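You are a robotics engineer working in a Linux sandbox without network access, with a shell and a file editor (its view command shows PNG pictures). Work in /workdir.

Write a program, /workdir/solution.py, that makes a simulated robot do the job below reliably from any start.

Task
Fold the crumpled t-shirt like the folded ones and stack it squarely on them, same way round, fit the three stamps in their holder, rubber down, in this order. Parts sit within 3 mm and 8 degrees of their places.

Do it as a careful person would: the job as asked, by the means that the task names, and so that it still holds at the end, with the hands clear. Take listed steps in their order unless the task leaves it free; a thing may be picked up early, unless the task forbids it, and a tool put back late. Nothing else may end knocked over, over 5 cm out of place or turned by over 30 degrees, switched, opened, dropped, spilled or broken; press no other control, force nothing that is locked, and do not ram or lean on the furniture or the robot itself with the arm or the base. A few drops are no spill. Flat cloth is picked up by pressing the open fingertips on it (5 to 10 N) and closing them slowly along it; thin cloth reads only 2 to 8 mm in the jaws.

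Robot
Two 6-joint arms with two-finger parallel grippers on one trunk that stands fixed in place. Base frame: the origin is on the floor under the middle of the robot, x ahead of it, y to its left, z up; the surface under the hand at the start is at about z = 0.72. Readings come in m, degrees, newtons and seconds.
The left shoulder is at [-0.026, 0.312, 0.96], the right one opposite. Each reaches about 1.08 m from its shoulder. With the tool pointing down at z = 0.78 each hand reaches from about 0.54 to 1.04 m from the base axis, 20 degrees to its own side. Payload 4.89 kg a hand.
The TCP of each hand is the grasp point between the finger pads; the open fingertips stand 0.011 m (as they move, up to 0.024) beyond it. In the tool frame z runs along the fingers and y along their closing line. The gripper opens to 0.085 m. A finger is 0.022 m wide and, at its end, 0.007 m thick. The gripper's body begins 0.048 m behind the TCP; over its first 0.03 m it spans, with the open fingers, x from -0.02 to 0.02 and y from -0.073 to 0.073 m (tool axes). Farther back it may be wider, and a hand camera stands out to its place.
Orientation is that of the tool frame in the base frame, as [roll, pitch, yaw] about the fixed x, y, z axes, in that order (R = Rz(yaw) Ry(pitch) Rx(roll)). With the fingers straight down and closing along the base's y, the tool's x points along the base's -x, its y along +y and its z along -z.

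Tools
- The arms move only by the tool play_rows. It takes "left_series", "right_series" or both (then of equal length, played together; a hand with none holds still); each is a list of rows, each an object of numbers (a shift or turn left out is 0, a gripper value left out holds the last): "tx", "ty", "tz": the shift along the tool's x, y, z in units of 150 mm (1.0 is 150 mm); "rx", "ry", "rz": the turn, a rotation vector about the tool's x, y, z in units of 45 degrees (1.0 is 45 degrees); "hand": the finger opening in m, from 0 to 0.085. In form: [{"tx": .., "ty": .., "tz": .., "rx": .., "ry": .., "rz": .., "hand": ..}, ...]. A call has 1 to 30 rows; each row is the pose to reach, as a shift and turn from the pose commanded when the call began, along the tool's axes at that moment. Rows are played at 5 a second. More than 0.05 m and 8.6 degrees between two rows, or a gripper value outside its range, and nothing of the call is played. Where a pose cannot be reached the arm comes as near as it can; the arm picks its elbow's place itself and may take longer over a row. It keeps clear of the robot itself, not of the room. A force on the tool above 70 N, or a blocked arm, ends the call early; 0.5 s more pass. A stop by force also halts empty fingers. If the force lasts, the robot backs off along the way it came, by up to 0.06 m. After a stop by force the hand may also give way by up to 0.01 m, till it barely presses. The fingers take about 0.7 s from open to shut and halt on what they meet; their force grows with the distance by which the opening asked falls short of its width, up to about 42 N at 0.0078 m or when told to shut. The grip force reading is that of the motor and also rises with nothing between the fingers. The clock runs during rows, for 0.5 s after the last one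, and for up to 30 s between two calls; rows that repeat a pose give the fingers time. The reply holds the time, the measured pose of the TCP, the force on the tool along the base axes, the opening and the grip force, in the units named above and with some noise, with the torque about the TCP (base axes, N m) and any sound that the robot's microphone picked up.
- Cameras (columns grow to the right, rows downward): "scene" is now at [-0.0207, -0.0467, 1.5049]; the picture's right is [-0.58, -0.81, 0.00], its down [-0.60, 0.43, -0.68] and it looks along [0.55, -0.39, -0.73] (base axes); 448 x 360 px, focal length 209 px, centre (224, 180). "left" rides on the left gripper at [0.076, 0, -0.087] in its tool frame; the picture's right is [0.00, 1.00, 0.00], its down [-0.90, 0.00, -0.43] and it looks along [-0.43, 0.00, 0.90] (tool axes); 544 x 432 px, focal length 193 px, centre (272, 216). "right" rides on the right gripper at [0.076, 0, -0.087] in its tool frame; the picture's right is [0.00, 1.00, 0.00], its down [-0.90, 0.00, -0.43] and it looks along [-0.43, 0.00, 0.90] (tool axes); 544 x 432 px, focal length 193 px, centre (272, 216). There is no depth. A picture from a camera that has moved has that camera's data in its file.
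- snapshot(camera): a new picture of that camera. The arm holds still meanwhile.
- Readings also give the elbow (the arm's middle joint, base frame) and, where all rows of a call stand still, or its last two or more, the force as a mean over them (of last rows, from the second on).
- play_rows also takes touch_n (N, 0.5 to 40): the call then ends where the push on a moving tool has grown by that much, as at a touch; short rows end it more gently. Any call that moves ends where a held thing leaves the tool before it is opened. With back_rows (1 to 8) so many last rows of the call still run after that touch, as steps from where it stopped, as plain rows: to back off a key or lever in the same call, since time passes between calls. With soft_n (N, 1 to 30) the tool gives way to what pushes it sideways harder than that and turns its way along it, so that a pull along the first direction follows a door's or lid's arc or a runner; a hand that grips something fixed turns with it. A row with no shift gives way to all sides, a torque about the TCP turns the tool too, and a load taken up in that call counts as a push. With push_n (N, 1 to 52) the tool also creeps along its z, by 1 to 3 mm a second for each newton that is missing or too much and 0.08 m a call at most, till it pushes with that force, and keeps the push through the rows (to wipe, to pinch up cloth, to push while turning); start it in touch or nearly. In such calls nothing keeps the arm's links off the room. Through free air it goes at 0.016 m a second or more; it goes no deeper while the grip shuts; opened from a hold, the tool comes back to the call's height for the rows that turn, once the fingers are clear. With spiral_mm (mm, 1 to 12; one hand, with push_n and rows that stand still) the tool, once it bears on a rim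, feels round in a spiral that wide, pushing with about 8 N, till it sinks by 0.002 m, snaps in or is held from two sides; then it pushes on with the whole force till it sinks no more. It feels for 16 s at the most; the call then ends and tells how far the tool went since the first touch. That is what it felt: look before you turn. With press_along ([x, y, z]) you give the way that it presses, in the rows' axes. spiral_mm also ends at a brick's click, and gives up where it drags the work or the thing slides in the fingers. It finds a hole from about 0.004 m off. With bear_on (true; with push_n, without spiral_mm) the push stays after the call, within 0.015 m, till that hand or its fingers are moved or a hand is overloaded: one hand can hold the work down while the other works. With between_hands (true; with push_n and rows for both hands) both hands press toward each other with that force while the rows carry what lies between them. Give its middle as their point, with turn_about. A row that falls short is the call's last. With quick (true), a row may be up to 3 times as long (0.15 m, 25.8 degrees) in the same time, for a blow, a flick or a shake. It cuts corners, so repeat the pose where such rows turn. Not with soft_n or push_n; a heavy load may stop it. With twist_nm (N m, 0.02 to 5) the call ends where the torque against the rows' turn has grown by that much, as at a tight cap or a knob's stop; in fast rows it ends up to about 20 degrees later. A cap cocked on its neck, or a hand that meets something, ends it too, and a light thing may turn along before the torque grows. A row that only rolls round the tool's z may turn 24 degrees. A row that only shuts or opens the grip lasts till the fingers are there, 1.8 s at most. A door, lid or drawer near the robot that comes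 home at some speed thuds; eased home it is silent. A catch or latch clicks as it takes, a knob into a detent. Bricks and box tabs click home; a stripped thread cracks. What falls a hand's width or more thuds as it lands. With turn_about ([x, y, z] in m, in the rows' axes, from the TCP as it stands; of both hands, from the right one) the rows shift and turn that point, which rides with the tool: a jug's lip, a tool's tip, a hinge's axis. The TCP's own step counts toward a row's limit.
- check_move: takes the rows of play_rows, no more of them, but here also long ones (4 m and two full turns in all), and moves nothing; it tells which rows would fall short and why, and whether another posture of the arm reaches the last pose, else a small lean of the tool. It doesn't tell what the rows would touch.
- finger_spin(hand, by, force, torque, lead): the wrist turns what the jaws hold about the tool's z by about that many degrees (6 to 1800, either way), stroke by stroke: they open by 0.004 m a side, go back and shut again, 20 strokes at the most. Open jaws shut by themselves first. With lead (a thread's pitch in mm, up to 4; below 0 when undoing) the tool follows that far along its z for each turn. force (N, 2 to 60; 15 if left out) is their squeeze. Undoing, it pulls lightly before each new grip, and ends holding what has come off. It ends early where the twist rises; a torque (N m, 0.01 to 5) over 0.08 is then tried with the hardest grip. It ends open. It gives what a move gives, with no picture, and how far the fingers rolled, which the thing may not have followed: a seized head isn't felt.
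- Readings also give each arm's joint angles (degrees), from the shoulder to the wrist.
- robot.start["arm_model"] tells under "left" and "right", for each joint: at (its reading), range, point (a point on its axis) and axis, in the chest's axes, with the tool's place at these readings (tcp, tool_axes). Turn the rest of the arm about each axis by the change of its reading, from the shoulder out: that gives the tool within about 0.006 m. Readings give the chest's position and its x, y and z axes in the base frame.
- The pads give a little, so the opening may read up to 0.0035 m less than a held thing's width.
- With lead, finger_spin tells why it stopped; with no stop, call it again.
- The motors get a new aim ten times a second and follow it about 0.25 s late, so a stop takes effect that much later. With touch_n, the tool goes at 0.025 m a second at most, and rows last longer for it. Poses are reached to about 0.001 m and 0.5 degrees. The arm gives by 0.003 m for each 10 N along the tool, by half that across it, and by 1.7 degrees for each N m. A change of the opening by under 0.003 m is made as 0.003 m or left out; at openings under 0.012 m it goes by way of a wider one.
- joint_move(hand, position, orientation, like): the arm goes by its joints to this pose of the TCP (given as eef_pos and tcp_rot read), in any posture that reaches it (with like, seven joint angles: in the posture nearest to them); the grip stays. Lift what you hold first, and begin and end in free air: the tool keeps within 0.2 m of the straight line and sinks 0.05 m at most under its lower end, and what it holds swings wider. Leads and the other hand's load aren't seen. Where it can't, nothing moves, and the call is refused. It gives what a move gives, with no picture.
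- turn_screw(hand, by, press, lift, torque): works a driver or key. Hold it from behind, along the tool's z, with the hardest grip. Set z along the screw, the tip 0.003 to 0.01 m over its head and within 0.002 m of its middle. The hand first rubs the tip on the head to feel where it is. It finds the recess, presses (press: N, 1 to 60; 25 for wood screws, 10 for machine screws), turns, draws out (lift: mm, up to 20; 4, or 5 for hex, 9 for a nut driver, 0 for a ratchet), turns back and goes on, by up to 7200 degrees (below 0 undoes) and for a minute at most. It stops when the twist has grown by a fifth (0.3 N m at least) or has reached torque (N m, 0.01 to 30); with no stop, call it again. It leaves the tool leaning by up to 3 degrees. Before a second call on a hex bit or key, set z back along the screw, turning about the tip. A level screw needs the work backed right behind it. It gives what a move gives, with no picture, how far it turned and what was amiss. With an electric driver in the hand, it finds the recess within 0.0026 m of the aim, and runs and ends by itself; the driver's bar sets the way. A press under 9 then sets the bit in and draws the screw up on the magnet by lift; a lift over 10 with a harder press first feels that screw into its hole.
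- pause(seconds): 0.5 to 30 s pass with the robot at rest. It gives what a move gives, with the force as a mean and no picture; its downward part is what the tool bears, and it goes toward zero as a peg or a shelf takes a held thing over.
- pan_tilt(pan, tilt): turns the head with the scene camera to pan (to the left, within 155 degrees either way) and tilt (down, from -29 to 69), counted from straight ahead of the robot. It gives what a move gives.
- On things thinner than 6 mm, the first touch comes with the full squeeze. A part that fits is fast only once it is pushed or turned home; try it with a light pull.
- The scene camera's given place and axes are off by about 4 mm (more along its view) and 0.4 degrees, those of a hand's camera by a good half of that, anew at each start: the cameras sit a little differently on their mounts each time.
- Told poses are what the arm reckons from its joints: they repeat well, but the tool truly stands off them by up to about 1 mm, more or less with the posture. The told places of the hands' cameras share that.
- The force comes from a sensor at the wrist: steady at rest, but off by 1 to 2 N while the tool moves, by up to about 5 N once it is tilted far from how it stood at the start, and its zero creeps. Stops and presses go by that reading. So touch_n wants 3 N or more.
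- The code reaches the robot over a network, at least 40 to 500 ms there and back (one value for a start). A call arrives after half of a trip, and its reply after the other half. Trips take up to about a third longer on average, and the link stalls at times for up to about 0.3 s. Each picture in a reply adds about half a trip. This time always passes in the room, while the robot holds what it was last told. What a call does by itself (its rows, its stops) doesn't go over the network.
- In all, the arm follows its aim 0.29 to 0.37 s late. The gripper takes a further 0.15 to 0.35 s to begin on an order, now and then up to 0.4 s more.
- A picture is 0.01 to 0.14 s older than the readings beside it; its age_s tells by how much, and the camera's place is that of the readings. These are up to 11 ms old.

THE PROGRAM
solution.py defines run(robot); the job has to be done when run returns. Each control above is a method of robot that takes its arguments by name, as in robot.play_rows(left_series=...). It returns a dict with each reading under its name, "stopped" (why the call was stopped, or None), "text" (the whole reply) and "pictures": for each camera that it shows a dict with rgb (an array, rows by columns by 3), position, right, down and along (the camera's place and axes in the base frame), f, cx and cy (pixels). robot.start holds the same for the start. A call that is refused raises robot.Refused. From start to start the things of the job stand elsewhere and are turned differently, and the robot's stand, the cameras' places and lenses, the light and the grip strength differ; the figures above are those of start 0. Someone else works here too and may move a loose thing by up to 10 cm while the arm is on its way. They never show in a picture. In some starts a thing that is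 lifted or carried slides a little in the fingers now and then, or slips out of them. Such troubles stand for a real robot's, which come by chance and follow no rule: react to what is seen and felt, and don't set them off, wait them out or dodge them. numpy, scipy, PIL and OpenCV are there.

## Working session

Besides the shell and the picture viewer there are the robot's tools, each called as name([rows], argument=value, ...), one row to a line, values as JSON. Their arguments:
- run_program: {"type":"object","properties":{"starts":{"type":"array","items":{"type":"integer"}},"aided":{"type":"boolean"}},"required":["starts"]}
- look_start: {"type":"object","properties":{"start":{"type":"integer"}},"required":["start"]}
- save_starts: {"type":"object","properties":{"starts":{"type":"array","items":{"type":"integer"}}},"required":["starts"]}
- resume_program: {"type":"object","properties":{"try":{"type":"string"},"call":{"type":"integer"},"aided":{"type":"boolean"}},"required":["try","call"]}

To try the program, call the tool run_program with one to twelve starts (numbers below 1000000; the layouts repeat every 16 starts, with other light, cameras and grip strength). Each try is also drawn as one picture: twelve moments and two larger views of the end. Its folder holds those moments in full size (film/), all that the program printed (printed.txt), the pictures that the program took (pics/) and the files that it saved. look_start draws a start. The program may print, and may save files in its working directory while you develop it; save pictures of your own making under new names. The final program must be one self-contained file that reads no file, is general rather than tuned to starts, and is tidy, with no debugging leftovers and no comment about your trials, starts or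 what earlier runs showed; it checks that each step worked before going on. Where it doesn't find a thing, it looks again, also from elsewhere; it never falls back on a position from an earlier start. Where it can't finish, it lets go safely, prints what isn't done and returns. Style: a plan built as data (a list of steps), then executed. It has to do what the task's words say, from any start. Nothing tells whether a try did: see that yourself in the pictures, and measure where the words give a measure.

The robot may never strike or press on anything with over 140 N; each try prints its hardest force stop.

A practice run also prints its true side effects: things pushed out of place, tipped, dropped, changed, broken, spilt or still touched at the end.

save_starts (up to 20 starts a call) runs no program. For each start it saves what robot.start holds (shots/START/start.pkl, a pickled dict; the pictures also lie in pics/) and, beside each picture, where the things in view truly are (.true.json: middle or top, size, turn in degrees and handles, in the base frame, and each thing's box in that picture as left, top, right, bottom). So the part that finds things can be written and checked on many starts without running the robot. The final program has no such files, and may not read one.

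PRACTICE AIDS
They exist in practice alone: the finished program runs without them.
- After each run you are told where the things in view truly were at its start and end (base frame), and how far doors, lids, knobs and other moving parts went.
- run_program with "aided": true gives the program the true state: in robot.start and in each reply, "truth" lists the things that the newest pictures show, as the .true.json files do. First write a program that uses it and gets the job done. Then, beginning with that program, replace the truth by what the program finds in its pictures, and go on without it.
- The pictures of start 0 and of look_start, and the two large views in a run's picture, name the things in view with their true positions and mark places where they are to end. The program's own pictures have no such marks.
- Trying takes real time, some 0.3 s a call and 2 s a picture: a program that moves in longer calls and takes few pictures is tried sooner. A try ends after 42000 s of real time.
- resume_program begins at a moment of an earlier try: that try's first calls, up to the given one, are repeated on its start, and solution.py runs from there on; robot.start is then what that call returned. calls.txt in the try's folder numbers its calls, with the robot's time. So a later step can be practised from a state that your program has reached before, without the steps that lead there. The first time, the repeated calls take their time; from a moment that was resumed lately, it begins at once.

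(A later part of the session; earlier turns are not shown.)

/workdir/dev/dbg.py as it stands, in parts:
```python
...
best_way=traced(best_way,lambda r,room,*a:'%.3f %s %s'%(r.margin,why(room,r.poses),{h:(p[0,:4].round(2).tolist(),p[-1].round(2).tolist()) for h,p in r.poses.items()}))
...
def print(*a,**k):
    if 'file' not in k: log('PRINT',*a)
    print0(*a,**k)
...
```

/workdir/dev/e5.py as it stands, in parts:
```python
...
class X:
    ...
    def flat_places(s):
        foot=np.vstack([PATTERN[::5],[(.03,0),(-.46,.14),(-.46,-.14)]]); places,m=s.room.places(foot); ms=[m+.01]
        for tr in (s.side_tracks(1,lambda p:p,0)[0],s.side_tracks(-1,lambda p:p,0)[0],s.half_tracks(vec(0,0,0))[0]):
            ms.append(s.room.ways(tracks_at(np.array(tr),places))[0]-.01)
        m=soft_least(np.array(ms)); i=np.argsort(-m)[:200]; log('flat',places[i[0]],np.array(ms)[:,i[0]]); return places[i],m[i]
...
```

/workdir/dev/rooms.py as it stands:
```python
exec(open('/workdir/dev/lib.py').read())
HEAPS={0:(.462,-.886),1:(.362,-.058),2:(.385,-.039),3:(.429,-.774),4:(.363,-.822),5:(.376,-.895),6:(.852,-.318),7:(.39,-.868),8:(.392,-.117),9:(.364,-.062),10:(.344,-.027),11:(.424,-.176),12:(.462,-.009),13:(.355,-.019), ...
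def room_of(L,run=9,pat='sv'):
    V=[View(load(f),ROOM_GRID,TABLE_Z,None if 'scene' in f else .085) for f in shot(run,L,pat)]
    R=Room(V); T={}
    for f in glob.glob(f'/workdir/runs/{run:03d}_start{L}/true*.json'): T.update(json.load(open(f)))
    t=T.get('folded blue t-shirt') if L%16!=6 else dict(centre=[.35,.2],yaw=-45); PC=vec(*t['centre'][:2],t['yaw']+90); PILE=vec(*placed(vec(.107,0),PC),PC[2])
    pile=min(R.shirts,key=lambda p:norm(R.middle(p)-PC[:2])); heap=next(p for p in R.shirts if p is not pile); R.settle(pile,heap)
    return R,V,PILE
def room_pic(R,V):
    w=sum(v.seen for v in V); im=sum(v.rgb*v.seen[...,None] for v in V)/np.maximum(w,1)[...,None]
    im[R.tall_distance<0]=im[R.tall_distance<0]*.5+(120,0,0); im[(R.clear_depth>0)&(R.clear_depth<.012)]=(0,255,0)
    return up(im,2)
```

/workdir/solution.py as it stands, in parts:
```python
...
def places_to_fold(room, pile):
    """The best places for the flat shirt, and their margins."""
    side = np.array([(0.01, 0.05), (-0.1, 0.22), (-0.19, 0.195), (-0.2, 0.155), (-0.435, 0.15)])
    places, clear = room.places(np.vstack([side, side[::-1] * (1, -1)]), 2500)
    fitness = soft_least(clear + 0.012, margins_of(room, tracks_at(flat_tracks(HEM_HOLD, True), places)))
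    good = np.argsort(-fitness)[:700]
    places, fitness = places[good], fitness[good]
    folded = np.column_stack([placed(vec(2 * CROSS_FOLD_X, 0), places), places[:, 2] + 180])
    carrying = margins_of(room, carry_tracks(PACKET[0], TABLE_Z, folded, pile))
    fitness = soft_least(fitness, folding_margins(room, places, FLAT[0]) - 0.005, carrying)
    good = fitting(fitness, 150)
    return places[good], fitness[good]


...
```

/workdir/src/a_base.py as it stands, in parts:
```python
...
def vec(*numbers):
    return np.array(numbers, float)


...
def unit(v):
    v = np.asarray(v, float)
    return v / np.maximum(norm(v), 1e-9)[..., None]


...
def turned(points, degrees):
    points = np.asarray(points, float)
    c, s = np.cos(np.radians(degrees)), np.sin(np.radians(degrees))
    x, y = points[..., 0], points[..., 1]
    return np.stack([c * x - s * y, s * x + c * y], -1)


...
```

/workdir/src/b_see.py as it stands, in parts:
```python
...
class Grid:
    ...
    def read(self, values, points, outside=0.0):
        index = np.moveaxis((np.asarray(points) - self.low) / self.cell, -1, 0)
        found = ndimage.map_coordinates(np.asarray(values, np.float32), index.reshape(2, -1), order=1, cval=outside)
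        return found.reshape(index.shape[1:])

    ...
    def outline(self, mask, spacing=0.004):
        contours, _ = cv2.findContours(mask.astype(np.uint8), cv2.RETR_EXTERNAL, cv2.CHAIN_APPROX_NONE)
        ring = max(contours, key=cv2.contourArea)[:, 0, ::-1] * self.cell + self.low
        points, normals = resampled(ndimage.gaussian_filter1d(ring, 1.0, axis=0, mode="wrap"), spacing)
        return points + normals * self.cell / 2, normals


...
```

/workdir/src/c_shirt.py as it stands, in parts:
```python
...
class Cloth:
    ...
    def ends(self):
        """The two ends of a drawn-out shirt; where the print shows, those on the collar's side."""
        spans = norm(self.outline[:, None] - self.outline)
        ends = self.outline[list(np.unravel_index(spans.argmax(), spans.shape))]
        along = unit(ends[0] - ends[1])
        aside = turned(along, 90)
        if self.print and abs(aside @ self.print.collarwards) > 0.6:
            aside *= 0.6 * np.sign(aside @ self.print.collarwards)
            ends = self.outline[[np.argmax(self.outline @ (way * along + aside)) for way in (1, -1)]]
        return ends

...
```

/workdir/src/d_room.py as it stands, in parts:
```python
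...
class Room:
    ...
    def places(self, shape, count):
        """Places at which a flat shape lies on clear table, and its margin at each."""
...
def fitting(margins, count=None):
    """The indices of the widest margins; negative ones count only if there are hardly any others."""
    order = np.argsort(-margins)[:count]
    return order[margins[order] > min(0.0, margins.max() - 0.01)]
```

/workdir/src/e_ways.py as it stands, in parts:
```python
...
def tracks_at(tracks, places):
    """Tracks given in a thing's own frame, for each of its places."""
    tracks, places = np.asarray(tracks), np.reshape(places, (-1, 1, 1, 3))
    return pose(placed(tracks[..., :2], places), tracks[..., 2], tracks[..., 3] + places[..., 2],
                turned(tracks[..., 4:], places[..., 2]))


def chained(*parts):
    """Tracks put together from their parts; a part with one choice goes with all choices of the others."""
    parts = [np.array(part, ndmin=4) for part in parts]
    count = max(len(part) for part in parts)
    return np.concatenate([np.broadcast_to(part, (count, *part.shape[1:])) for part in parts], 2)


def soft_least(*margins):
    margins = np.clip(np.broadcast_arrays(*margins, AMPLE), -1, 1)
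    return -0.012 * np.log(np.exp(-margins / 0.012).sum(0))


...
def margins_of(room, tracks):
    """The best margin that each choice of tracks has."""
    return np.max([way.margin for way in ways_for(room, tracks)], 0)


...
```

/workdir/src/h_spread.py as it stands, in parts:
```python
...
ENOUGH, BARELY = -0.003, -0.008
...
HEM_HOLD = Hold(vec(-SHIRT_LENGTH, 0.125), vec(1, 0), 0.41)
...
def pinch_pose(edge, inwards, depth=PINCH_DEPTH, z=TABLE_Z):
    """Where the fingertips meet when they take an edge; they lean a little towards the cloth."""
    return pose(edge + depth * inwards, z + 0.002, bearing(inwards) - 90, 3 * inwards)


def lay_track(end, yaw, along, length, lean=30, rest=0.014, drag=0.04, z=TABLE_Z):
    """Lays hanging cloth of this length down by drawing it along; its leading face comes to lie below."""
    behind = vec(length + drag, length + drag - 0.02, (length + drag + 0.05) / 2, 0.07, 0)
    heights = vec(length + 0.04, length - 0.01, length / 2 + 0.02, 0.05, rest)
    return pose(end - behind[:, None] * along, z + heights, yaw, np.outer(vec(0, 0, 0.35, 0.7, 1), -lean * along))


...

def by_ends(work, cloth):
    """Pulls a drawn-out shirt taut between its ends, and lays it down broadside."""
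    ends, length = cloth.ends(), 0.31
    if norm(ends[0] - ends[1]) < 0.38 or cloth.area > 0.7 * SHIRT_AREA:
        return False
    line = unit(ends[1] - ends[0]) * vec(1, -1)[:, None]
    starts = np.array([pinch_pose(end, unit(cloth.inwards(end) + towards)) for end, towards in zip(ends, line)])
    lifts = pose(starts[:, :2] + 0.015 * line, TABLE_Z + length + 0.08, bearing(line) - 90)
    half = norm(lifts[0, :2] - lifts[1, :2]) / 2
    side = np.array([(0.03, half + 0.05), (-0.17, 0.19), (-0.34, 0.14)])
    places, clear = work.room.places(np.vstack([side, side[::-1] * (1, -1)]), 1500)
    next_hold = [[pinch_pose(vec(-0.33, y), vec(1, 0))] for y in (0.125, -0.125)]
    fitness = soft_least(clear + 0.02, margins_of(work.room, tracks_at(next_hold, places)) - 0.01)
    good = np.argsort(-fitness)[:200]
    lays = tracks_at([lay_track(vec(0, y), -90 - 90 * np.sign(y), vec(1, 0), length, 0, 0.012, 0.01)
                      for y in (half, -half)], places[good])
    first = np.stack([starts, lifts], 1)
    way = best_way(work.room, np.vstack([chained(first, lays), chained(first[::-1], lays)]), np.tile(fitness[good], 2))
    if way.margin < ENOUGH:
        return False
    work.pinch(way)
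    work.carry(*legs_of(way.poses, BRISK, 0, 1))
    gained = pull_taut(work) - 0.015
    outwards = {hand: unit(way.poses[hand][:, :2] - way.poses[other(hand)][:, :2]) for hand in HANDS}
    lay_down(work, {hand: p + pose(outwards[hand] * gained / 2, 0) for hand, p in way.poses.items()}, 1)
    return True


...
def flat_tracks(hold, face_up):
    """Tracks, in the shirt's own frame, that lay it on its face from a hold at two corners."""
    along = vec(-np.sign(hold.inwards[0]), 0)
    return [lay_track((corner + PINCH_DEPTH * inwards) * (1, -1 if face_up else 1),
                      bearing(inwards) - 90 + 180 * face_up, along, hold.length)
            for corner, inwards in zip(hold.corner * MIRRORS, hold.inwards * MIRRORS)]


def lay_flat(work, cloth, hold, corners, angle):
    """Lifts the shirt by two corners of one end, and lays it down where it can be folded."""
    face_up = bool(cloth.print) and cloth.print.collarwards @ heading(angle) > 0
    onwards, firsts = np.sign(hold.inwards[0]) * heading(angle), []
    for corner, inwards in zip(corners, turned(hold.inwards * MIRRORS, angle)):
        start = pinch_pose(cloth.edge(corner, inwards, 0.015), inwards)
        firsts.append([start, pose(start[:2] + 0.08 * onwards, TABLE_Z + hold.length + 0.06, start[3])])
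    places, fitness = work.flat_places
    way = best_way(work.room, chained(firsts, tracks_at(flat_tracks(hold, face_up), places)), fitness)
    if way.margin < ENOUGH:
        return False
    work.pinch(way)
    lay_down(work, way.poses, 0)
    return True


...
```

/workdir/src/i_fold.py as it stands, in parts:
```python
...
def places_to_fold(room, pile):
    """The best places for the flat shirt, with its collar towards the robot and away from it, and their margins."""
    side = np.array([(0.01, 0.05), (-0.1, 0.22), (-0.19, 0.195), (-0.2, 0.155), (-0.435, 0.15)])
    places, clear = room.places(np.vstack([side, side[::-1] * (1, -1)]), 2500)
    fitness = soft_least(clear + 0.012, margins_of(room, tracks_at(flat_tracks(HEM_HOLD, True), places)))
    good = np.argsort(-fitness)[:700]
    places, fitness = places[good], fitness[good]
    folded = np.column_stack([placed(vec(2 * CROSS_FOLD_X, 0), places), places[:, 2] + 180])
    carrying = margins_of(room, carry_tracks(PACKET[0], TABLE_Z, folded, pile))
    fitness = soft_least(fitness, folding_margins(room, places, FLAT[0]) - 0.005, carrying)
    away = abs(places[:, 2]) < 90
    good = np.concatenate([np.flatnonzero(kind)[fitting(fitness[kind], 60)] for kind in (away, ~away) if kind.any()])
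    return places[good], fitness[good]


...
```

```bash
cd /workdir && cat src/j_stamps.py src/k_plan.py; cat dev/dbg.py dev/build.sh dev/mockall.sh
```

```text
# ---------------------------------------------------------------- steps: fitting the stamps

TIP_HEIGHT = 0.016
FINGER_PLAY = 0.014


def room_for_grip(work, views, stamp, place, yaw, width):
    """The margin of the open fingers to what stands round the stamp, and of the gripper's body to the pile."""
    grid = views[0].grid
    standing = sum(view.blue() | view.wooden() & ~view.orange() for view in views) == len(views)
    own = abs(unplaced(grid.points, place)) < np.ptp(stamp.shape[0], axis=0) / 2 + 0.004
    fingers = [(x, side * (width + FINGER_PLAY + y) / 2) for x in (-0.011, 0, 0.011) for y in (0, 0.022) for side in (1, -1)]
    free = -grid.read(grid.depth(grid.opened(standing & ~own.all(-1), 0.003)), placed(fingers, (*place[:2], yaw)), -1)
    body = placed([(x, y) for x in (-0.08, 0.02) for y in (-0.07, 0, 0.07)], (*place[:2], yaw))
    return 2 * min(free.min(), 0.02) - 0.01 * by_pile(work, body, 0.01).sum()


def way_to_pocket(work, stamp, place, views):
    """The best way from a grip on the stamp down into its pocket."""
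    pocket = placed(stamp.pocket, work.holder)
    on_holder = (abs(unplaced(place[:2], work.holder)) < HOLDER_SIZE / 2).all()
    past_pile = by_pile(work, np.linspace(place[:2], pocket, 20), 0.035).any()
    tips = TIP_HEIGHT + vec(RIM_Z if on_holder else TABLE_Z, *[PILE_Z + (0.07 if past_pile else 0.003)] * 2,
                            RIM_Z + 0.005, POCKET_Z)
    tracks, merits = [], []
    for angle, width in stamp.widths.items():
        merit = room_for_grip(work, views, stamp, place, place[2] + angle, width)
        for turn in np.arange(0, 360, stamp.symmetry):
            yaws = angle + vec(place[2], place[2], *[work.holder[2] + turn] * 3)
            tracks.append([pose([place[:2]] * 2 + [pocket] * 3, tips + fingertip(width) - fingertip(0), yaws)])
            merits.append(merit)
    way = best_way(work.room, tracks, vec(*merits), may_lean=False)
    if way.margin < ENOUGH - 0.02:
        raise Setback(f"the {stamp.name} stamp is out of reach")
    return way


def grip_stamp(work, stamp, place, way):
    (hand, poses), = way.poses.items()
    width = stamp.widths[min(stamp.widths, key=lambda angle: abs(wrap(poses[0, 3] - place[2] - angle, 180)))]
    work.travel({hand: raised(poses[0], 0.045)}, {hand: width + FINGER_PLAY})
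    mark_near(work.view(hand, place[:2], TABLE_Z + STAMP_HEIGHT, 0.04, 0.001), stamp, place[:2], 0.009)
    work.move(Leg({hand: raised(poses[0], 0.022)}, 0.1))
    if cut_short(work.play(Leg({hand: poses[0]}, 0.03), touch_n=7)):
        raise Setback("a finger met something beside the stamp")
    work.way = way
    work.move(grip_leg([hand], width - 0.01))
    if abs(work.gap(hand) + 0.001 - width) > 0.004:
        raise Setback(f"the fingers do not hold the {stamp.name} stamp squarely")


def lower_into_pocket(work, way):
    """Sets the stamp down in its pocket, and feels round for that if it comes to rest on the rim."""
    (hand, poses), = way.poses.items()
    work.carry(*legs_of(way.poses, 0.1, 0, 1), *legs_of(way.poses, GENTLE, 1, 2), *legs_of(way.poses, 0.1, 2, 3))
    work.play(Leg({hand: raised(poses[-1], -0.006)}, 0.015), touch_n=5)
    if work.pose(hand)[2] > poses[-1, 2] + 0.003:
        work.play(Leg({hand: work.aim(hand)}), push_n=12, spiral_mm=7)
    if work.gap(hand) < EMPTY_GAP or work.pose(hand)[2] > poses[-1, 2] + 0.004:
        raise Setback("the stamp does not go into its pocket")
    work.release(FINGER_PLAY)


def pressed_home(work, stamp, hand):
    """Presses on the stamp in its pocket with shut fingers, and tells whether its top is as low as it should be."""
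    seated = pose(placed(stamp.pocket, work.holder), POCKET_Z + STAMP_HEIGHT + fingertip(0), work.pose(hand)[3])
    work.move(Leg({hand: raised(seated, 0.04)}, GENTLE), grip_leg([hand], 0.0), Leg({hand: raised(seated, 0.012)}, 0.1))
    work.play(Leg({hand: raised(seated, -0.008)}, 0.015), touch_n=8)
    height = work.pose(hand)[2] - seated[2]
    work.move(Leg({hand: raised(seated, 0.05)}, GENTLE))
    return abs(height) < 0.0025


def fit_stamp(work, stamp):
    place, views = find_stamp(work, stamp)
    way = way_to_pocket(work, stamp, place, views)
    grip_stamp(work, stamp, place, way)
    lower_into_pocket(work, way)
    if not pressed_home(work, stamp, *way.poses):
        raise Setback(f"the {stamp.name} stamp does not sit in its pocket")


# ---------------------------------------------------------------- the plan

Step = namedtuple("Step", "name action arguments needs attempts", defaults=((), None, 4))

PLAN = [
    Step("survey the tables", survey, attempts=3),
    Step("spread the shirt out on its face", spread_shirt, needs="survey the tables", attempts=8),
    Step("fold in one side", fold_side, (1,), "spread the shirt out on its face"),
    Step("fold in the other side", fold_side, (-1,), "fold in one side"),
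    Step("fold the collar end over", fold_across, needs="fold in the other side"),
    Step("stack the shirt on the pile", stack_shirt, needs="fold the collar end over"),
    Step("measure the holder", find_holder, needs="survey the tables", attempts=2),
    *(Step(f"fit the {stamp.name} stamp", fit_stamp, (stamp,), "measure the holder", 6) for stamp in STAMPS),
    Step("take the hands clear", Worker.travel, ({},), attempts=2),
]
REDO_FROM = 1


def run(robot):
    work, done, failures, index = Worker(robot), {None}, Counter(), 0
    while index < len(PLAN):
        step = PLAN[index]
        if step.needs not in done or failures[step.name] >= step.attempts:
            index += 1
            continue
        try:
            step.action(work, *step.arguments)
            done.add(step.name)
            index += 1
        except Setback as setback:
            print(f"{step.name}: {setback}")
            failures[step.name] += 1
            work.let_go()
            if isinstance(setback, Spoilt) and failures[step.name] < step.attempts:
                done -= {later.name for later in PLAN[REDO_FROM:]}
                index = REDO_FROM
    missing = [step.name for step in PLAN if step.name not in done]
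    print("Not done: " + "; ".join(missing) if missing else "All steps are done.")

# ---- dev harness
import time, json, traceback, inspect
LOG=open('log.txt','w'); T0=time.time(); CAP=100
np.set_printoptions(precision=3,suppress=True,linewidth=200)
def log(*a,**k): print(*a,file=LOG,flush=True)
HEAPS={0:(.462,-.886),1:(.362,-.058),2:(.385,-.039),3:(.429,-.774),4:(.363,-.822),5:(.376,-.895),6:(.852,-.318),7:(.39,-.868),8:(.392,-.117),9:(.364,-.062),10:(.344,-.027),11:(.424,-.176),12:(.462,-.009),13:(.355,-.019),14:(.41,-.075),15:(.326,-.047)}
SKIP={'play_rows','f','call','snapshot','view','play','move','travel','run','run0','<module>','<listcomp>','<genexpr>','<lambda>','where','w'}
def where(n=2):
    f=inspect.currentframe().f_back; out=[]
    while f and len(out)<n and f.f_code.co_name not in('run0','run'):
        if f.f_code.co_name not in SKIP: out.append(f.f_code.co_name)
        f=f.f_back
    return '-'.join(out[::-1])
class Spy:
    def __init__(s,robot):
        s.r=robot; s.start=robot.start; s.Refused=robot.Refused; s.n=0; s.true={}; s.note(s.start); s.last=s.start
    def note(s,r):
        for t in r.get('truth',[]):
            if t['name']=='folded blue t-shirt' and t['centre'][2]<.74: continue
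            s.true[t['name']]=t
    def layout(s):
        c=s.true['blue t-shirt']['centre'][:2]; return min(HEAPS,key=lambda k:norm(vec(*HEAPS[k])-c))
    def __getattr__(s,name):
        def f(**k):
            t=time.time()
            if t-T0>CAP*60: raise RuntimeError('time cap')
            try: r=getattr(s.r,name)(**k)
            except s.Refused as e: log('REFUSED',name,e); raise
            s.n+=1; s.note(r)
            if 'left_eef_pos' in r: s.last=r
            if name=='check_move': return r
            if name=='snapshot':
                sh=s.true.get('blue t-shirt'); tag=where()
                log(s.n,'snap',k['camera'],tag,*([sh.get('lies_open'),sh.get('top_z')] if sh else []))
                p=dict(r['pictures'][k['camera']]); fn='s%03d_%s_%s'%(s.n,k['camera'],tag)
                cv2.imwrite(fn+'.png',p.pop('rgb')[:,:,::-1]); p={a:np.array(b).tolist() for a,b in p.items()}
                if sh and 'own_corners' in sh: p['own']=sh['own_corners']+[sh['neck']]
                p['gap']=s.last.get(k['camera']+'_finger_gap',0); p['joints']=[s.last[h+'_eef_pos']+s.last[h+'_tcp_rot'] for h in HANDS]; json.dump(s.true,open('true%03d.json'%s.n,'w'))
                json.dump(p,open(fn+'.json','w')); return r
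            log(s.n,where(1),*['%s=%s'%(a.replace('_series','')[:5],b if 'series' not in a else len(b)) for a,b in k.items() if a!='quick'],'real %.0f'%(time.time()-t),'t',r.get('t'),(r.get('stopped') or '').replace('stopped in row','STOP').replace('the force on the tool changed by as much as was asked','touch').split('; the commanded')[0][:110],
              *['%s %s F%s g%s/%s'%(h[0],r.get(h+'_eef_pos'),r.get(h+'_contact_force'),r.get(h+'_finger_gap'),r.get(h+'_grasp_force')) for h in HANDS if h+'_series' in k])
            extra=[l for l in r['text'].split('\n') if l and not l.startswith(('t:','left_','right_','chest','head','left joints','right joints','stopped in'))]
            if extra: log('     ',extra)
            return r
        return f
Worker_check=Worker.check_cloth_unmoved
def traced(fn,show):
    def w(*a,**k):
        t=time.process_time(); r=fn(*a,**k); log('  #',where(1),fn.__name__,show(r,*a),'cpu %.1f'%(time.process_time()-t)); return r
    return w
def why(room,poses):
    P={**PARKED,**poses}; T={'apart':arms_apart(P['left'],P['right'])}
    for h,p in poses.items():
        st=posture(h,p).stretch; m=arm_margin(room,h,p)
        T.update({h[0]+'far':STRETCH_LIMIT+.01-st,h[0]+'near':st-STRETCH_LEAST,h[0]+'roll':.002*(ROLL_LIMIT-abs(roll(h,p))),h[0]+'self':clear_of_itself(arm_links(h,p)),h[0]+'tall':np.where(m<arm_margin(None,h,p),m,1.)})
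    return ','.join('%s@%.1f:%.0f'%(k,T[k].argmin()/BETWEEN,T[k].min()*1000) for k in sorted(T,key=lambda k:T[k].min())[:2])
best_way=traced(best_way,lambda r,room,*a:'%.3f %s %s'%(r.margin,why(room,r.poses),{h:(p[0,:4].round(2).tolist(),p[-1].round(2).tolist()) for h,p in r.poses.items()}))
Cloth.find=traced(Cloth.find,lambda r,c,sh,*a:'%s %.2f %s area %.2f print %s'%([k for k,v in globals().items() if v is sh],r.share,r.place,c.area/SHIRT_AREA,bool(c.print)))
Cloth.packet=traced(Cloth.packet,lambda r,c:r and '%.2f %s area %.4f'%(r.share,r.place,c.area))
Worker.check_cloth_unmoved=traced(Worker.check_cloth_unmoved,lambda r,w,h:vec(*w.unmoved)*1e4)
agreed_place=traced(agreed_place,lambda r,p,s:'%s from %s'%(r.round(4).tolist(),np.round(p,4).tolist()))
places_to_fold=traced(places_to_fold,lambda r,*a:'%s %s'%(r[0][0],r[1][[0,-1]]))
folding_margins=traced(folding_margins,lambda r,*a:'%.3f'%r.max())
run0=run; print0=print
def print(*a,**k):
    if 'file' not in k: log('PRINT',*a)
    print0(*a,**k)
def setup(spy): pass
def run(robot):
    global SPY
    SPY=Spy(robot)
    try: setup(SPY); run0(SPY)
    except Exception: log(traceback.format_exc()); print0('CRASH')
#!/bin/sh
cd /workdir; cat src/*.py "$@" > solution.py; python -c "import ast;ast.parse(open('solution.py').read())"; wc -l solution.py
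cd /workdir; printf '%s\n' ${@:-0 1 3 4 5 6 8 9 10 11 13 14} | xargs -P2 -I{} sh -c 'timeout 130 python dev/mock.py {} > tmp/mock{}.out 2>&1'
for L in ${@:-0 1 3 4 5 6 8 9 10 11 13 14}; do echo "== $L $(grep best_way tmp/mock$L/log.txt | head -16| awk '{printf "%s:%s ",substr($2,1,5),$4*1000}') $(grep -c WARN tmp/mock$L/log.txt)W $(grep -o ' t [0-9.]*' tmp/mock$L/log.txt | tail -1)"; grep -E 'PRINT|Error' tmp/mock$L/log.txt | grep -v 'All steps' | uniq | head -3 | cut -c1-150; done
```

```bash
cd /workdir && cat dev/mock.py dev/seq.py dev/lib.py tmp/t.py; ls runs | tail -20; ls runs/*12* | head
```

```text
# kinematic mock with a scripted shirt. usage: mock.py layout
import sys,pickle,json,os,glob
L=int(sys.argv[1]); os.makedirs(f'/workdir/tmp/mock{L}',exist_ok=True); os.chdir(f'/workdir/tmp/mock{L}')
exec(compile(open('/workdir/solution.py').read(),'/workdir/solution.py','exec'))
def load(f):
    p={k:np.array(v) if isinstance(v,list) else v for k,v in json.load(open(f[:-4]+'.json')).items()}; p['rgb']=cv2.imread(f)[:,:,::-1].copy(); return p
SV=sorted(glob.glob(f'/workdir/runs/009_start{L}/s*sv*.png')); VIEWS=[View(load(f),ROOM_GRID,TABLE_Z,None if 'scene' in f else .085) for f in SV]
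Room0=Room; ROOM=Room0(VIEWS); Room=lambda v:ROOM
T={}
for f in glob.glob(f'/workdir/shots/{L}/pics/*.true.json'):
    for t in json.load(open(f))['things']:
        if not(t['name'].startswith('folded') and t['centre'][2]<.74): T[t['name']]=t
for f in glob.glob(f'/workdir/runs/009_start{L}/true*.json'): T.update(json.load(open(f)))
t=T.get('folded blue t-shirt') if L!=6 else dict(centre=[.35,.2],yaw=-45); PC=vec(*t['centre'][:2],t['yaw']+90); PILE=vec(*placed(vec(.107,0),PC),PC[2])
HOLD=vec(*ROOM.middle(ROOM.holders[0]),PC[2]); ST={s.name:vec(*T[s.name+' stamp']['centre'][:2],T[s.name+' stamp']['yaw']+90) if s.name+' stamp' in T else vec(*placed(vec(-.1,s.pocket[1]),HOLD),20) for s in STAMPS}
hp=load(glob.glob('/workdir/runs/007_start2/s*heap*.png')[0]); c=vec(*HEAPS[2]); HEAP=Cloth(View(hp,Grid(c-.2,c+.2,.002),.728,.085)).outline-c
o=T['blue t-shirt']; full=lambda a,b:pattern(a,b)[0]
SH=dict(poly=HEAP,place=vec(*HEAPS[L],bearing(vec(*o['own_corners'][3][:2])-HEAPS[L])-bearing(hp['own'][3,:2]-c)),pr=None,n=0)
class Mock:
    class Refused(Exception): pass
    def __init__(s):
        s.start=pickle.load(open(f'/workdir/shots/{L}/start.pkl','rb')); s.st=dict(s.start); s.st['text']=''; s.st['t']=0; s.start['truth']=list(T.values()); s.held=None
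    def pan_tilt(s,**k): return dict(s.st)
    def snapshot(s,camera):
        if camera=='scene': return dict(pictures=s.start['pictures'],text='')
        R=Rotation.from_euler('xyz',s.st[camera+'_tcp_rot'],degrees=True).as_matrix()
        p=dict(position=s.st[camera+'_eef_pos']+R@[.076,0,-.087],right=R@[0,1,0],down=R@[-.9025,0,-.4307],along=R@[-.4307,0,.9025],f=192.7,cx=272,cy=216)
        im=np.full((432,544,3),(200,186,156),np.uint8)
        def fill(q,z,col): cv2.fillPoly(im,[(np.stack(project(p,q,z),-1).clip(-2000,2000)*16).round().astype('i4')],col,cv2.LINE_AA,4)
        def pr(pl,z):
            for y,r,col in ((.049,.02,(220,70,70)),(0,.024,(240,240,230)),(-.049,.014,(50,130,90))): fill(placed(circle(2*r)[0]+(0,y),pl),z,col)
        B=(105,146,158); fill(placed(PACKET[0],PILE),.758,B); pr(vec(*placed(vec(-.138,0),PILE),PILE[2]),.758)
        z=SH.get('z',.728); fill(placed(SH['poly'],SH['place']),z,B)
        if SH['pr'] is not None: pr(vec(*placed(vec(*SH['pr'][:2]),SH['place']),SH['place'][2]+SH['pr'][2]),z)
        fill(placed(rectangle(*HOLDER_SIZE)[0],HOLD),RIM_Z,(230,140,68))
        for st in STAMPS: fill(placed(st.shape[0]+st.pocket,HOLD),RIM_Z,(190,116,56))
        for st,col in zip(STAMPS,((220,80,70),(230,205,70),(70,130,95))): fill(placed(st.shape[0],ST[st.name]),.752,(205,160,100)); fill(placed(circle(.014)[0],ST[st.name]),.752,col)
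        p['rgb']=im; return dict(pictures={camera:p},text='')
    def play_rows(s,**k):
        a=Arms(s); a.readings=s.st; R0={h:Rotation.from_euler('xyz',s.st[h+'_tcp_rot'],degrees=True) for h in HANDS}; p0={h:vec(*s.st[h+'_eef_pos']) for h in HANDS}
        hs=[h for h in HANDS if h+'_series' in k]; n=len(k[hs[0]+'_series']); assert n<=30; s.st['t']=round(s.st['t']+n*.2+1,1); w=where(1)
        for i in range(n):
            for h in hs:
                v=np.array([[0]*6]+[list(r.values())[:6] for r in k[h+'_series']]); d=v[i+1]-v[i]; q=3 if k.get('quick') else 1
                assert (Rotation.from_rotvec(v[i,3:]*45,degrees=True).inv()*Rotation.from_rotvec(v[i+1,3:]*45,degrees=True)).magnitude()<.15*q and norm(d[:3])*.15<=.05*q,(d,q)
                s.st[h+'_eef_pos']=(p0[h]+R0[h].apply(v[i+1,:3]*.15*(.2 if w=='pull_taut' else .6 if 'touch_n' in k and w!='grip_stamp' else 1))).round(4).tolist(); s.st[h+'_tcp_rot']=(R0[h]*Rotation.from_rotvec(v[i+1,3:]*45,degrees=True)).as_euler('xyz',degrees=True).tolist()
                if 'hand' in k[h+'_series'][i]: s.st[h+'_finger_gap']=max(.004,k[h+'_series'][i]['hand']+.009*(w=='grip_stamp'))
                p=a.pose(h); st=posture(h,p).stretch
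                if arm_margin(ROOM,h,p)<-.008: log('WARN margin',h,i,p,arm_margin(ROOM,h,p),arm_margin(None,h,p))
                if st>.815 or st<.16 or abs(roll(h,p))>168: log('WARN',h,i,p,st,roll(h,p))
            ap=arms_apart(a.pose('left'),a.pose('right'))
            if ap<-.005: log('WARN apart',i,ap)
        return dict(s.st)
rel0=Worker.release
def release(w,*a):
    who=where(4); P=w.way.poses; E=np.array([p[-1] for p in P.values()]); S=np.array([p[-1-4*BETWEEN] for p in P.values()]); d=unit((E-S).mean(0)[:2]); m=E[:,:2].mean(0); ang=bearing(d)
    if 'draw_out' in who: SH.update(poly=np.array([(.02,.01),(-.15,.07),(-.47,.08),(-.46,-.08),(-.15,-.04),(.02,-.01)]),place=vec(*m,ang),pr=(-.23,.01,90),z=.728)
    elif 'by_ends' in who: SH.update(poly=np.vstack([[(-.105,0)],OPEN_SIDE[5:],np.multiply(OPEN_SIDE[:4:-1],(1,-1))]),place=vec(*(m+.11*d),ang),pr=(-.14,0,0))
    elif 'lay_flat' in who: SH.update(poly=FLAT[0],place=vec(*(m-.395*d),ang+180),pr=None)
    elif 'fold_side' in who: SH['n']+=len(P); SH.update(poly=[0,full(SLANTED_SIDE,OPEN_SIDE),full(FOLDED_SIDE,OPEN_SIDE),full(FOLDED_SIDE,SLANTED_SIDE),STRIP[0],STRIP[0]][SH['n']])
    elif 'fold_across' in who: SH.update(poly=PACKET[0],place=vec(*placed(vec(-.44,0),SH['place']),SH['place'][2]+180),pr=(-.15,0,0))
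    elif 'carry_to' in who: SH.update(place=PILE,z=.777)
    rel0(w,*a)
Worker.release=release
t=time.time(); run(Mock()); print0('time',time.time()-t)
# seq.py run start [start..]: top views of the shirt at each look
exec(open('/workdir/dev/lib.py').read())
run=int(sys.argv[1]); ims=[]; N=int(os.environ.get('N',8)); K=float(os.environ.get('K',.003)); A=int(os.environ.get('A',0)); B=int(os.environ.get('B',999))
for L in sys.argv[2:]:
    fs=[f for f in sorted(set(shot(run,L,'find_shirt')+shot(run,L,'stack_shirt-look')+shot(run,L,'on_pile'))) if A<=int(os.path.basename(f)[1:4])<=B]; row=[]
    lg=open(f'/workdir/runs/{run:03d}_start{L}/log.txt').read().split('\n')
    for f in fs:
        p=load(f); n=int(os.path.basename(f)[1:4])
        if 'own' in p: c=(p['own'][:,:2].max(0)+p['own'][:,:2].min(0))/2
        else: c=(p['position']+p['along']*(p['position'][2]-.72)/-p['along'][2])[:2]+0; c=c+unit(p['position'][:2]-c)*.15
        g=Grid(c-.34,c+.34,K); v=View(p,g,.728); im=up(v.rgb)
        i=next(k for k,l in enumerate(lg) if l.startswith('%d snap'%n)); nx=''
        for l in lg[i+1:]:
            if 'best_way' in l: nx=l.split()[1]
            if l[:1].isdigit(): break
        if 'own' in p:
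            for q,col in zip(p['own'],((255,0,0),(255,128,0),(0,255,0),(0,255,255),(255,0,255))): dots(im,g,q[:2],col,1,2)
        row.append(label(label(im,'%s:%d %s'%(L,n,nx)),'%.2f %.2f'%tuple(c),im.shape[0]-5))
    while len(row)%N: row.append(row[0]*0)
    ims+=row
save(ims,N)
import glob,json,sys,pickle,os,time
for f in sorted(glob.glob('/workdir/src/*.py')): exec(compile(open(f).read(),f,'exec'))
np.set_printoptions(precision=4,suppress=True,linewidth=200)
def load(f):
    p={k:np.array(v) if isinstance(v,list) else v for k,v in json.load(open(f[:-4]+'.json')).items()}; p['rgb']=cv2.imread(f)[:,:,::-1].copy(); return p
def shot(run,s,pat): return sorted(glob.glob(f'/workdir/runs/{run:03d}_start{s}/s*{pat}*png'))
def truth(f): return json.load(open(os.path.dirname(f)+'/true'+os.path.basename(f)[1:4]+'.json'))
def up(im,k=1): 
    im=np.ascontiguousarray(np.clip(im,0,255).astype('u1')[::-1,::-1])
    if im.ndim==2: im=np.dstack([im]*3)
    return cv2.resize(im,None,fx=k,fy=k,interpolation=cv2.INTER_NEAREST if k>=1 else cv2.INTER_AREA)
def px(g,p,k=1):
    n=np.array(g.points.shape[:2]); i=(n-.5-(np.asarray(p)-g.low)/g.cell)*k
    return np.round(i[...,::-1]).astype(int)
def dots(im,g,pts,col,k=1,r=1):
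    for q in px(g,np.reshape(pts,(-1,2)),k): cv2.circle(im,(int(q[0]),int(q[1])),r,col,-1)
def label(im,t,y=14): cv2.putText(im,t,(3,y),0,.45,(0,0,0),3); cv2.putText(im,t,(3,y),0,.45,(255,255,0),1); return im
def save(ims,cols,out='/workdir/tmp/a.png'):
    H=max(i.shape[0] for i in ims); W=max(i.shape[1] for i in ims)
    ims=[cv2.copyMakeBorder(i,0,H-i.shape[0],0,W-i.shape[1],0) for i in ims]
    while len(ims)%cols: ims.append(ims[0]*0)
    cv2.imwrite(out,np.vstack([np.hstack(ims[i:i+cols]) for i in range(0,len(ims),cols)])[:,:,::-1])
exec(open('/workdir/dev/rooms.py').read())
s=open('dev/dbg.py').read(); exec(s[s.index('def why'):s.index('best_way=traced')])
ims=[]
for L in map(int,sys.argv[1:]):
    R,V,PILE=room_of(L); t=time.time()
    P,F=places_to_fold(R,PILE); t=time.time()-t; im=room_pic(R,V)
    for k,col in ((abs(P[:,2])<90,(255,255,0)),(abs(P[:,2])>=90,(0,0,255))):
        if not k.any(): continue
        places,fit=P[k],F[k]; pl=places[0]; out=[]; folded = np.append(placed(vec(2 * CROSS_FOLD_X, 0), pl), pl[2] + 180)
        for n,tr in dict(lay=tracks_at(flat_tracks(HEM_HOLD, True),pl),cross=tracks_at(cross_tracks(STRIP[0], CROSS_HOLDS[0]),pl),slp=tracks_at(side_tracks(FLAT[0],1)[:1],pl),slm=tracks_at(side_tracks(FLAT[0],-1)[:1],pl),carry=carry_tracks(PACKET[0], TABLE_Z, folded, PILE)).items():
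            w=best_way(R,tr); out.append(n+' '+why(R,w.poses).split(',')[0])
        print(L,len(places),'%.3f'%fit[0],pl.round(2),'clear %.0f'%(1000*R.clearance(placed(FLAT[0],pl)).min()),' '.join(out),'t %.0f'%t)
        dots(im,R.grid,placed(FLAT[0],pl),col,2)
    ims.append(label(im,str(L)))
save(ims,3)
009_start4
009_start5
009_start6
009_start8
009_start9
011_start0
011_start1
011_start10
011_start13
011_start4
011_start6
012_start0
012_start1
012_start10
012_start13
012_start4
012_start6
013_start1
013_start2
013_start8
runs/005_start12:
calls.txt
film.png
log.txt
printed.txt
solution.py

runs/007_start12:
calls.txt
film
```

```bash
cd /workdir && N=6 A=0 B=75 python dev/seq.py 12 0 1 4 6 10 13 && python -c "
import cv2; print(cv2.imread('tmp/a.png').shape)"
```

```text
(2724, 1362, 3)
```

View /workdir/tmp/a.png

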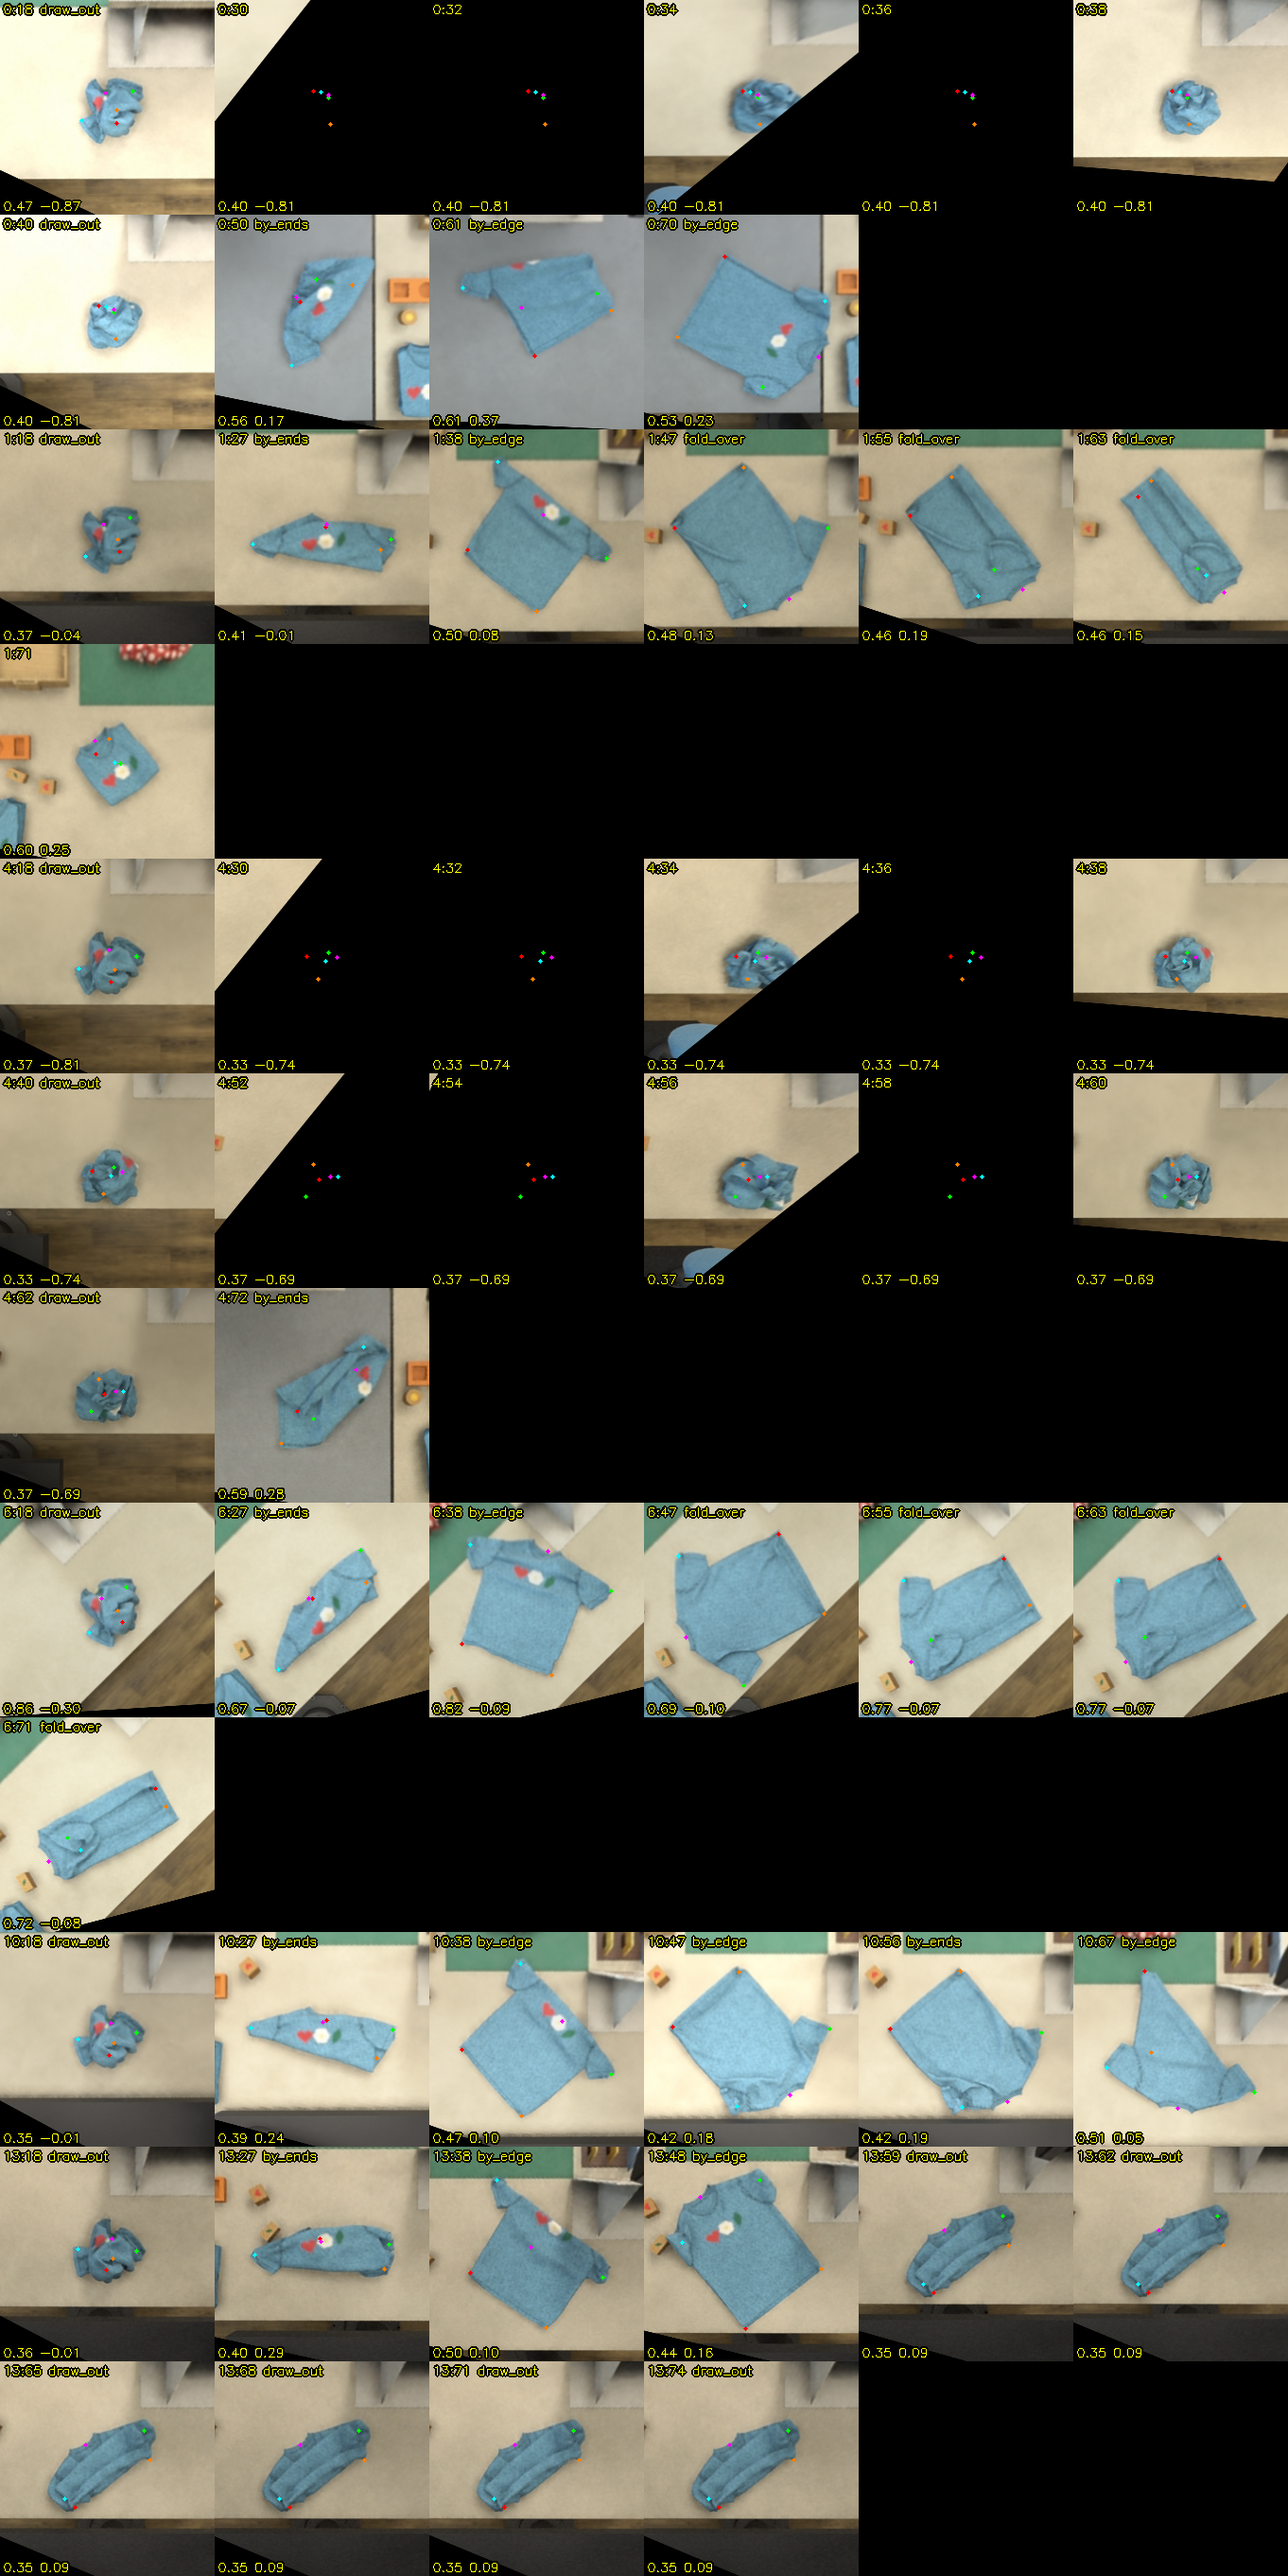

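```bash
cd /workdir && python - <<'E'
import re
def sub(f,a,b):
    s=open(f).read(); assert s.count(a)==1,(f,a,s.count(a)); open(f,'w').write(s.replace(a,b))
sub('src/h_spread.py','''    next_hold = [[pinch_pose(vec(-0.33, y), vec(1, 0))] for y in (0.125, -0.125)]
    fitness = soft_least(clear + 0.02, margins_of(work.room, tracks_at(next_hold, places)) - 0.01)
    good = np.argsort(-fitness)[:200]
    lays = tracks_at([lay_track(vec(0, y), -90 - 90 * np.sign(y), vec(1, 0), length, 0, 0.012, 0.01)
                      for y in (half, -half)], places[good])
    first = np.stack([starts, lifts], 1)
    way = best_way(work.room, np.vstack([chained(first, lays), chained(first[::-1], lays)]), np.tile(fitness[good], 2))
''','''    lays = [lay_track(vec(0, y), -90 - 90 * np.sign(y), vec(1, 0), length, 0, 0.012, 0.01) for y in (half, -half)]
    first, choices, merits = np.stack([starts, lifts], 1), [], []
    for face_up in (True, False):
        fitness = soft_least(clear + 0.02, onward_margins(work, places, face_up) - 0.01)
        good = np.argsort(-fitness)[:120]
        choices.append(chained(first if face_up else first[::-1], tracks_at(lays, places[good])))
        merits.append(fitness[good])
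    way = best_way(work.room, np.vstack(choices), np.concatenate(merits))
''')
sub('src/h_spread.py','''def by_ends(work, cloth):''','''def onward_margins(work, places, face_up):
    """The margins for taking a shirt, laid down broadside at these places, by its hem to where it is folded."""
    hem = tracks_at([[pinch_pose(vec(-0.33, y), vec(1, 0))] for y in (0.125, -0.125)], places)
    lay = tracks_at(flat_tracks(HEM_HOLD, face_up), work.flat_places[0][0])
    return margins_of(work.room, chained(hem, lay[:, :, -1:]))


def by_ends(work, cloth):''')
sub('src/h_spread.py','''    way = best_way(work.room, chained(firsts, tracks_at(flat_tracks(hold, face_up), places)), fitness)
    if way.margin < ENOUGH:''','''    way = best_way(work.room, chained(firsts, tracks_at(flat_tracks(hold, face_up), places)), fitness)
    if way.margin < BARELY:''')
sub('src/c_shirt.py','''        """The two ends of a drawn-out shirt; where the print shows, those on the collar's side."""''','''        """The two ends of a drawn-out shirt; where the print shows, those on the collar's side, the heart's first."""''')
sub('src/c_shirt.py','''        along = unit(ends[0] - ends[1])
        aside = turned(along, 90)
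        if self.print and abs(aside @ self.print.collarwards) > 0.6:
            aside *= 0.6 * np.sign(aside @ self.print.collarwards)
            ends = self.outline[[np.argmax(self.outline @ (way * along + aside)) for way in (1, -1)]]
        return ends''','''        aside = turned(unit(ends[0] - ends[1]), 90)
        if self.print and abs(aside @ self.print.collarwards) > 0.5:
            aside *= np.sign(aside @ self.print.collarwards)
            ends = self.outline[[np.argmax(self.outline @ (turned(aside, way) + 0.6 * aside)) for way in (90, -90)]]
        return ends''')
sub('src/i_fold.py','''    """The best places for the flat shirt, with its collar towards the robot and away from it, and their margins."""''','''    """The best places for the flat shirt, and their margins."""''')
sub('src/i_fold.py','''    away = abs(places[:, 2]) < 90
    good = np.concatenate([np.flatnonzero(kind)[fitting(fitness[kind], 60)] for kind in (away, ~away) if kind.any()])
''','''    good = fitting(fitness, 80)
''')
E
sh dev/build.sh dev/dbg.py; time sh dev/mockall.sh 1 10 14 13 9 6
```

```text
1699 solution.py
== 1 draw_:49 by_en:52 lay_f:32 fold_:-90 fold_:29 fold_:-22 fold_:59 fold_:12 fold_:23 carry:28 way_t:116 way_t:119 way_t:104  0W  t 271.0
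== 10 draw_:43 by_en:25 lay_f:-93 draw_:32 by_en:31 lay_f:-7 fold_:35 fold_:24 fold_:11 carry:8 way_t:-52 way_t:-52 way_t:-52 way_t:-52 way_t:-52 way_t:-52  263W  t 383.8
PRINT fit the square stamp: the square stamp is out of reach
PRINT fit the round stamp: the round stamp is out of reach
PRINT fit the oblong stamp: the oblong stamp is out of reach
== 14 draw_:60 by_en:-15 draw_:45 by_en:12 lay_f:-3 fold_:21 fold_:13 fold_:28 carry:59 way_t:120 way_t:90 way_t:74  0W  t 284.4
== 13 draw_:52 by_en:29 lay_f:-69 draw_:37 by_en:27 lay_f:-8 draw_:39 by_en:27 lay_f:-8 draw_:39 by_en:27 lay_f:-8 draw_:39 by_en:27 lay_f:-8 draw_:39  0W  t 787.0
PRINT spread the shirt out on its face: the shirt will not lie flat
== 9 draw_:63 by_en:16 lay_f:-5 fold_:14 fold_:5 fold_:-5 fold_:23 carry:63 way_t:90 way_t:90 way_t:81  0W  t 261.8
== 6 draw_:30 by_en:24 lay_f:33 fold_:79 fold_:34 fold_:-3 fold_:8 carry:40 way_t:61 way_t:103 way_t:75  0W  t 255.6
real	2m59.680s
user	4m49.738s
sys	0m3.565s
```

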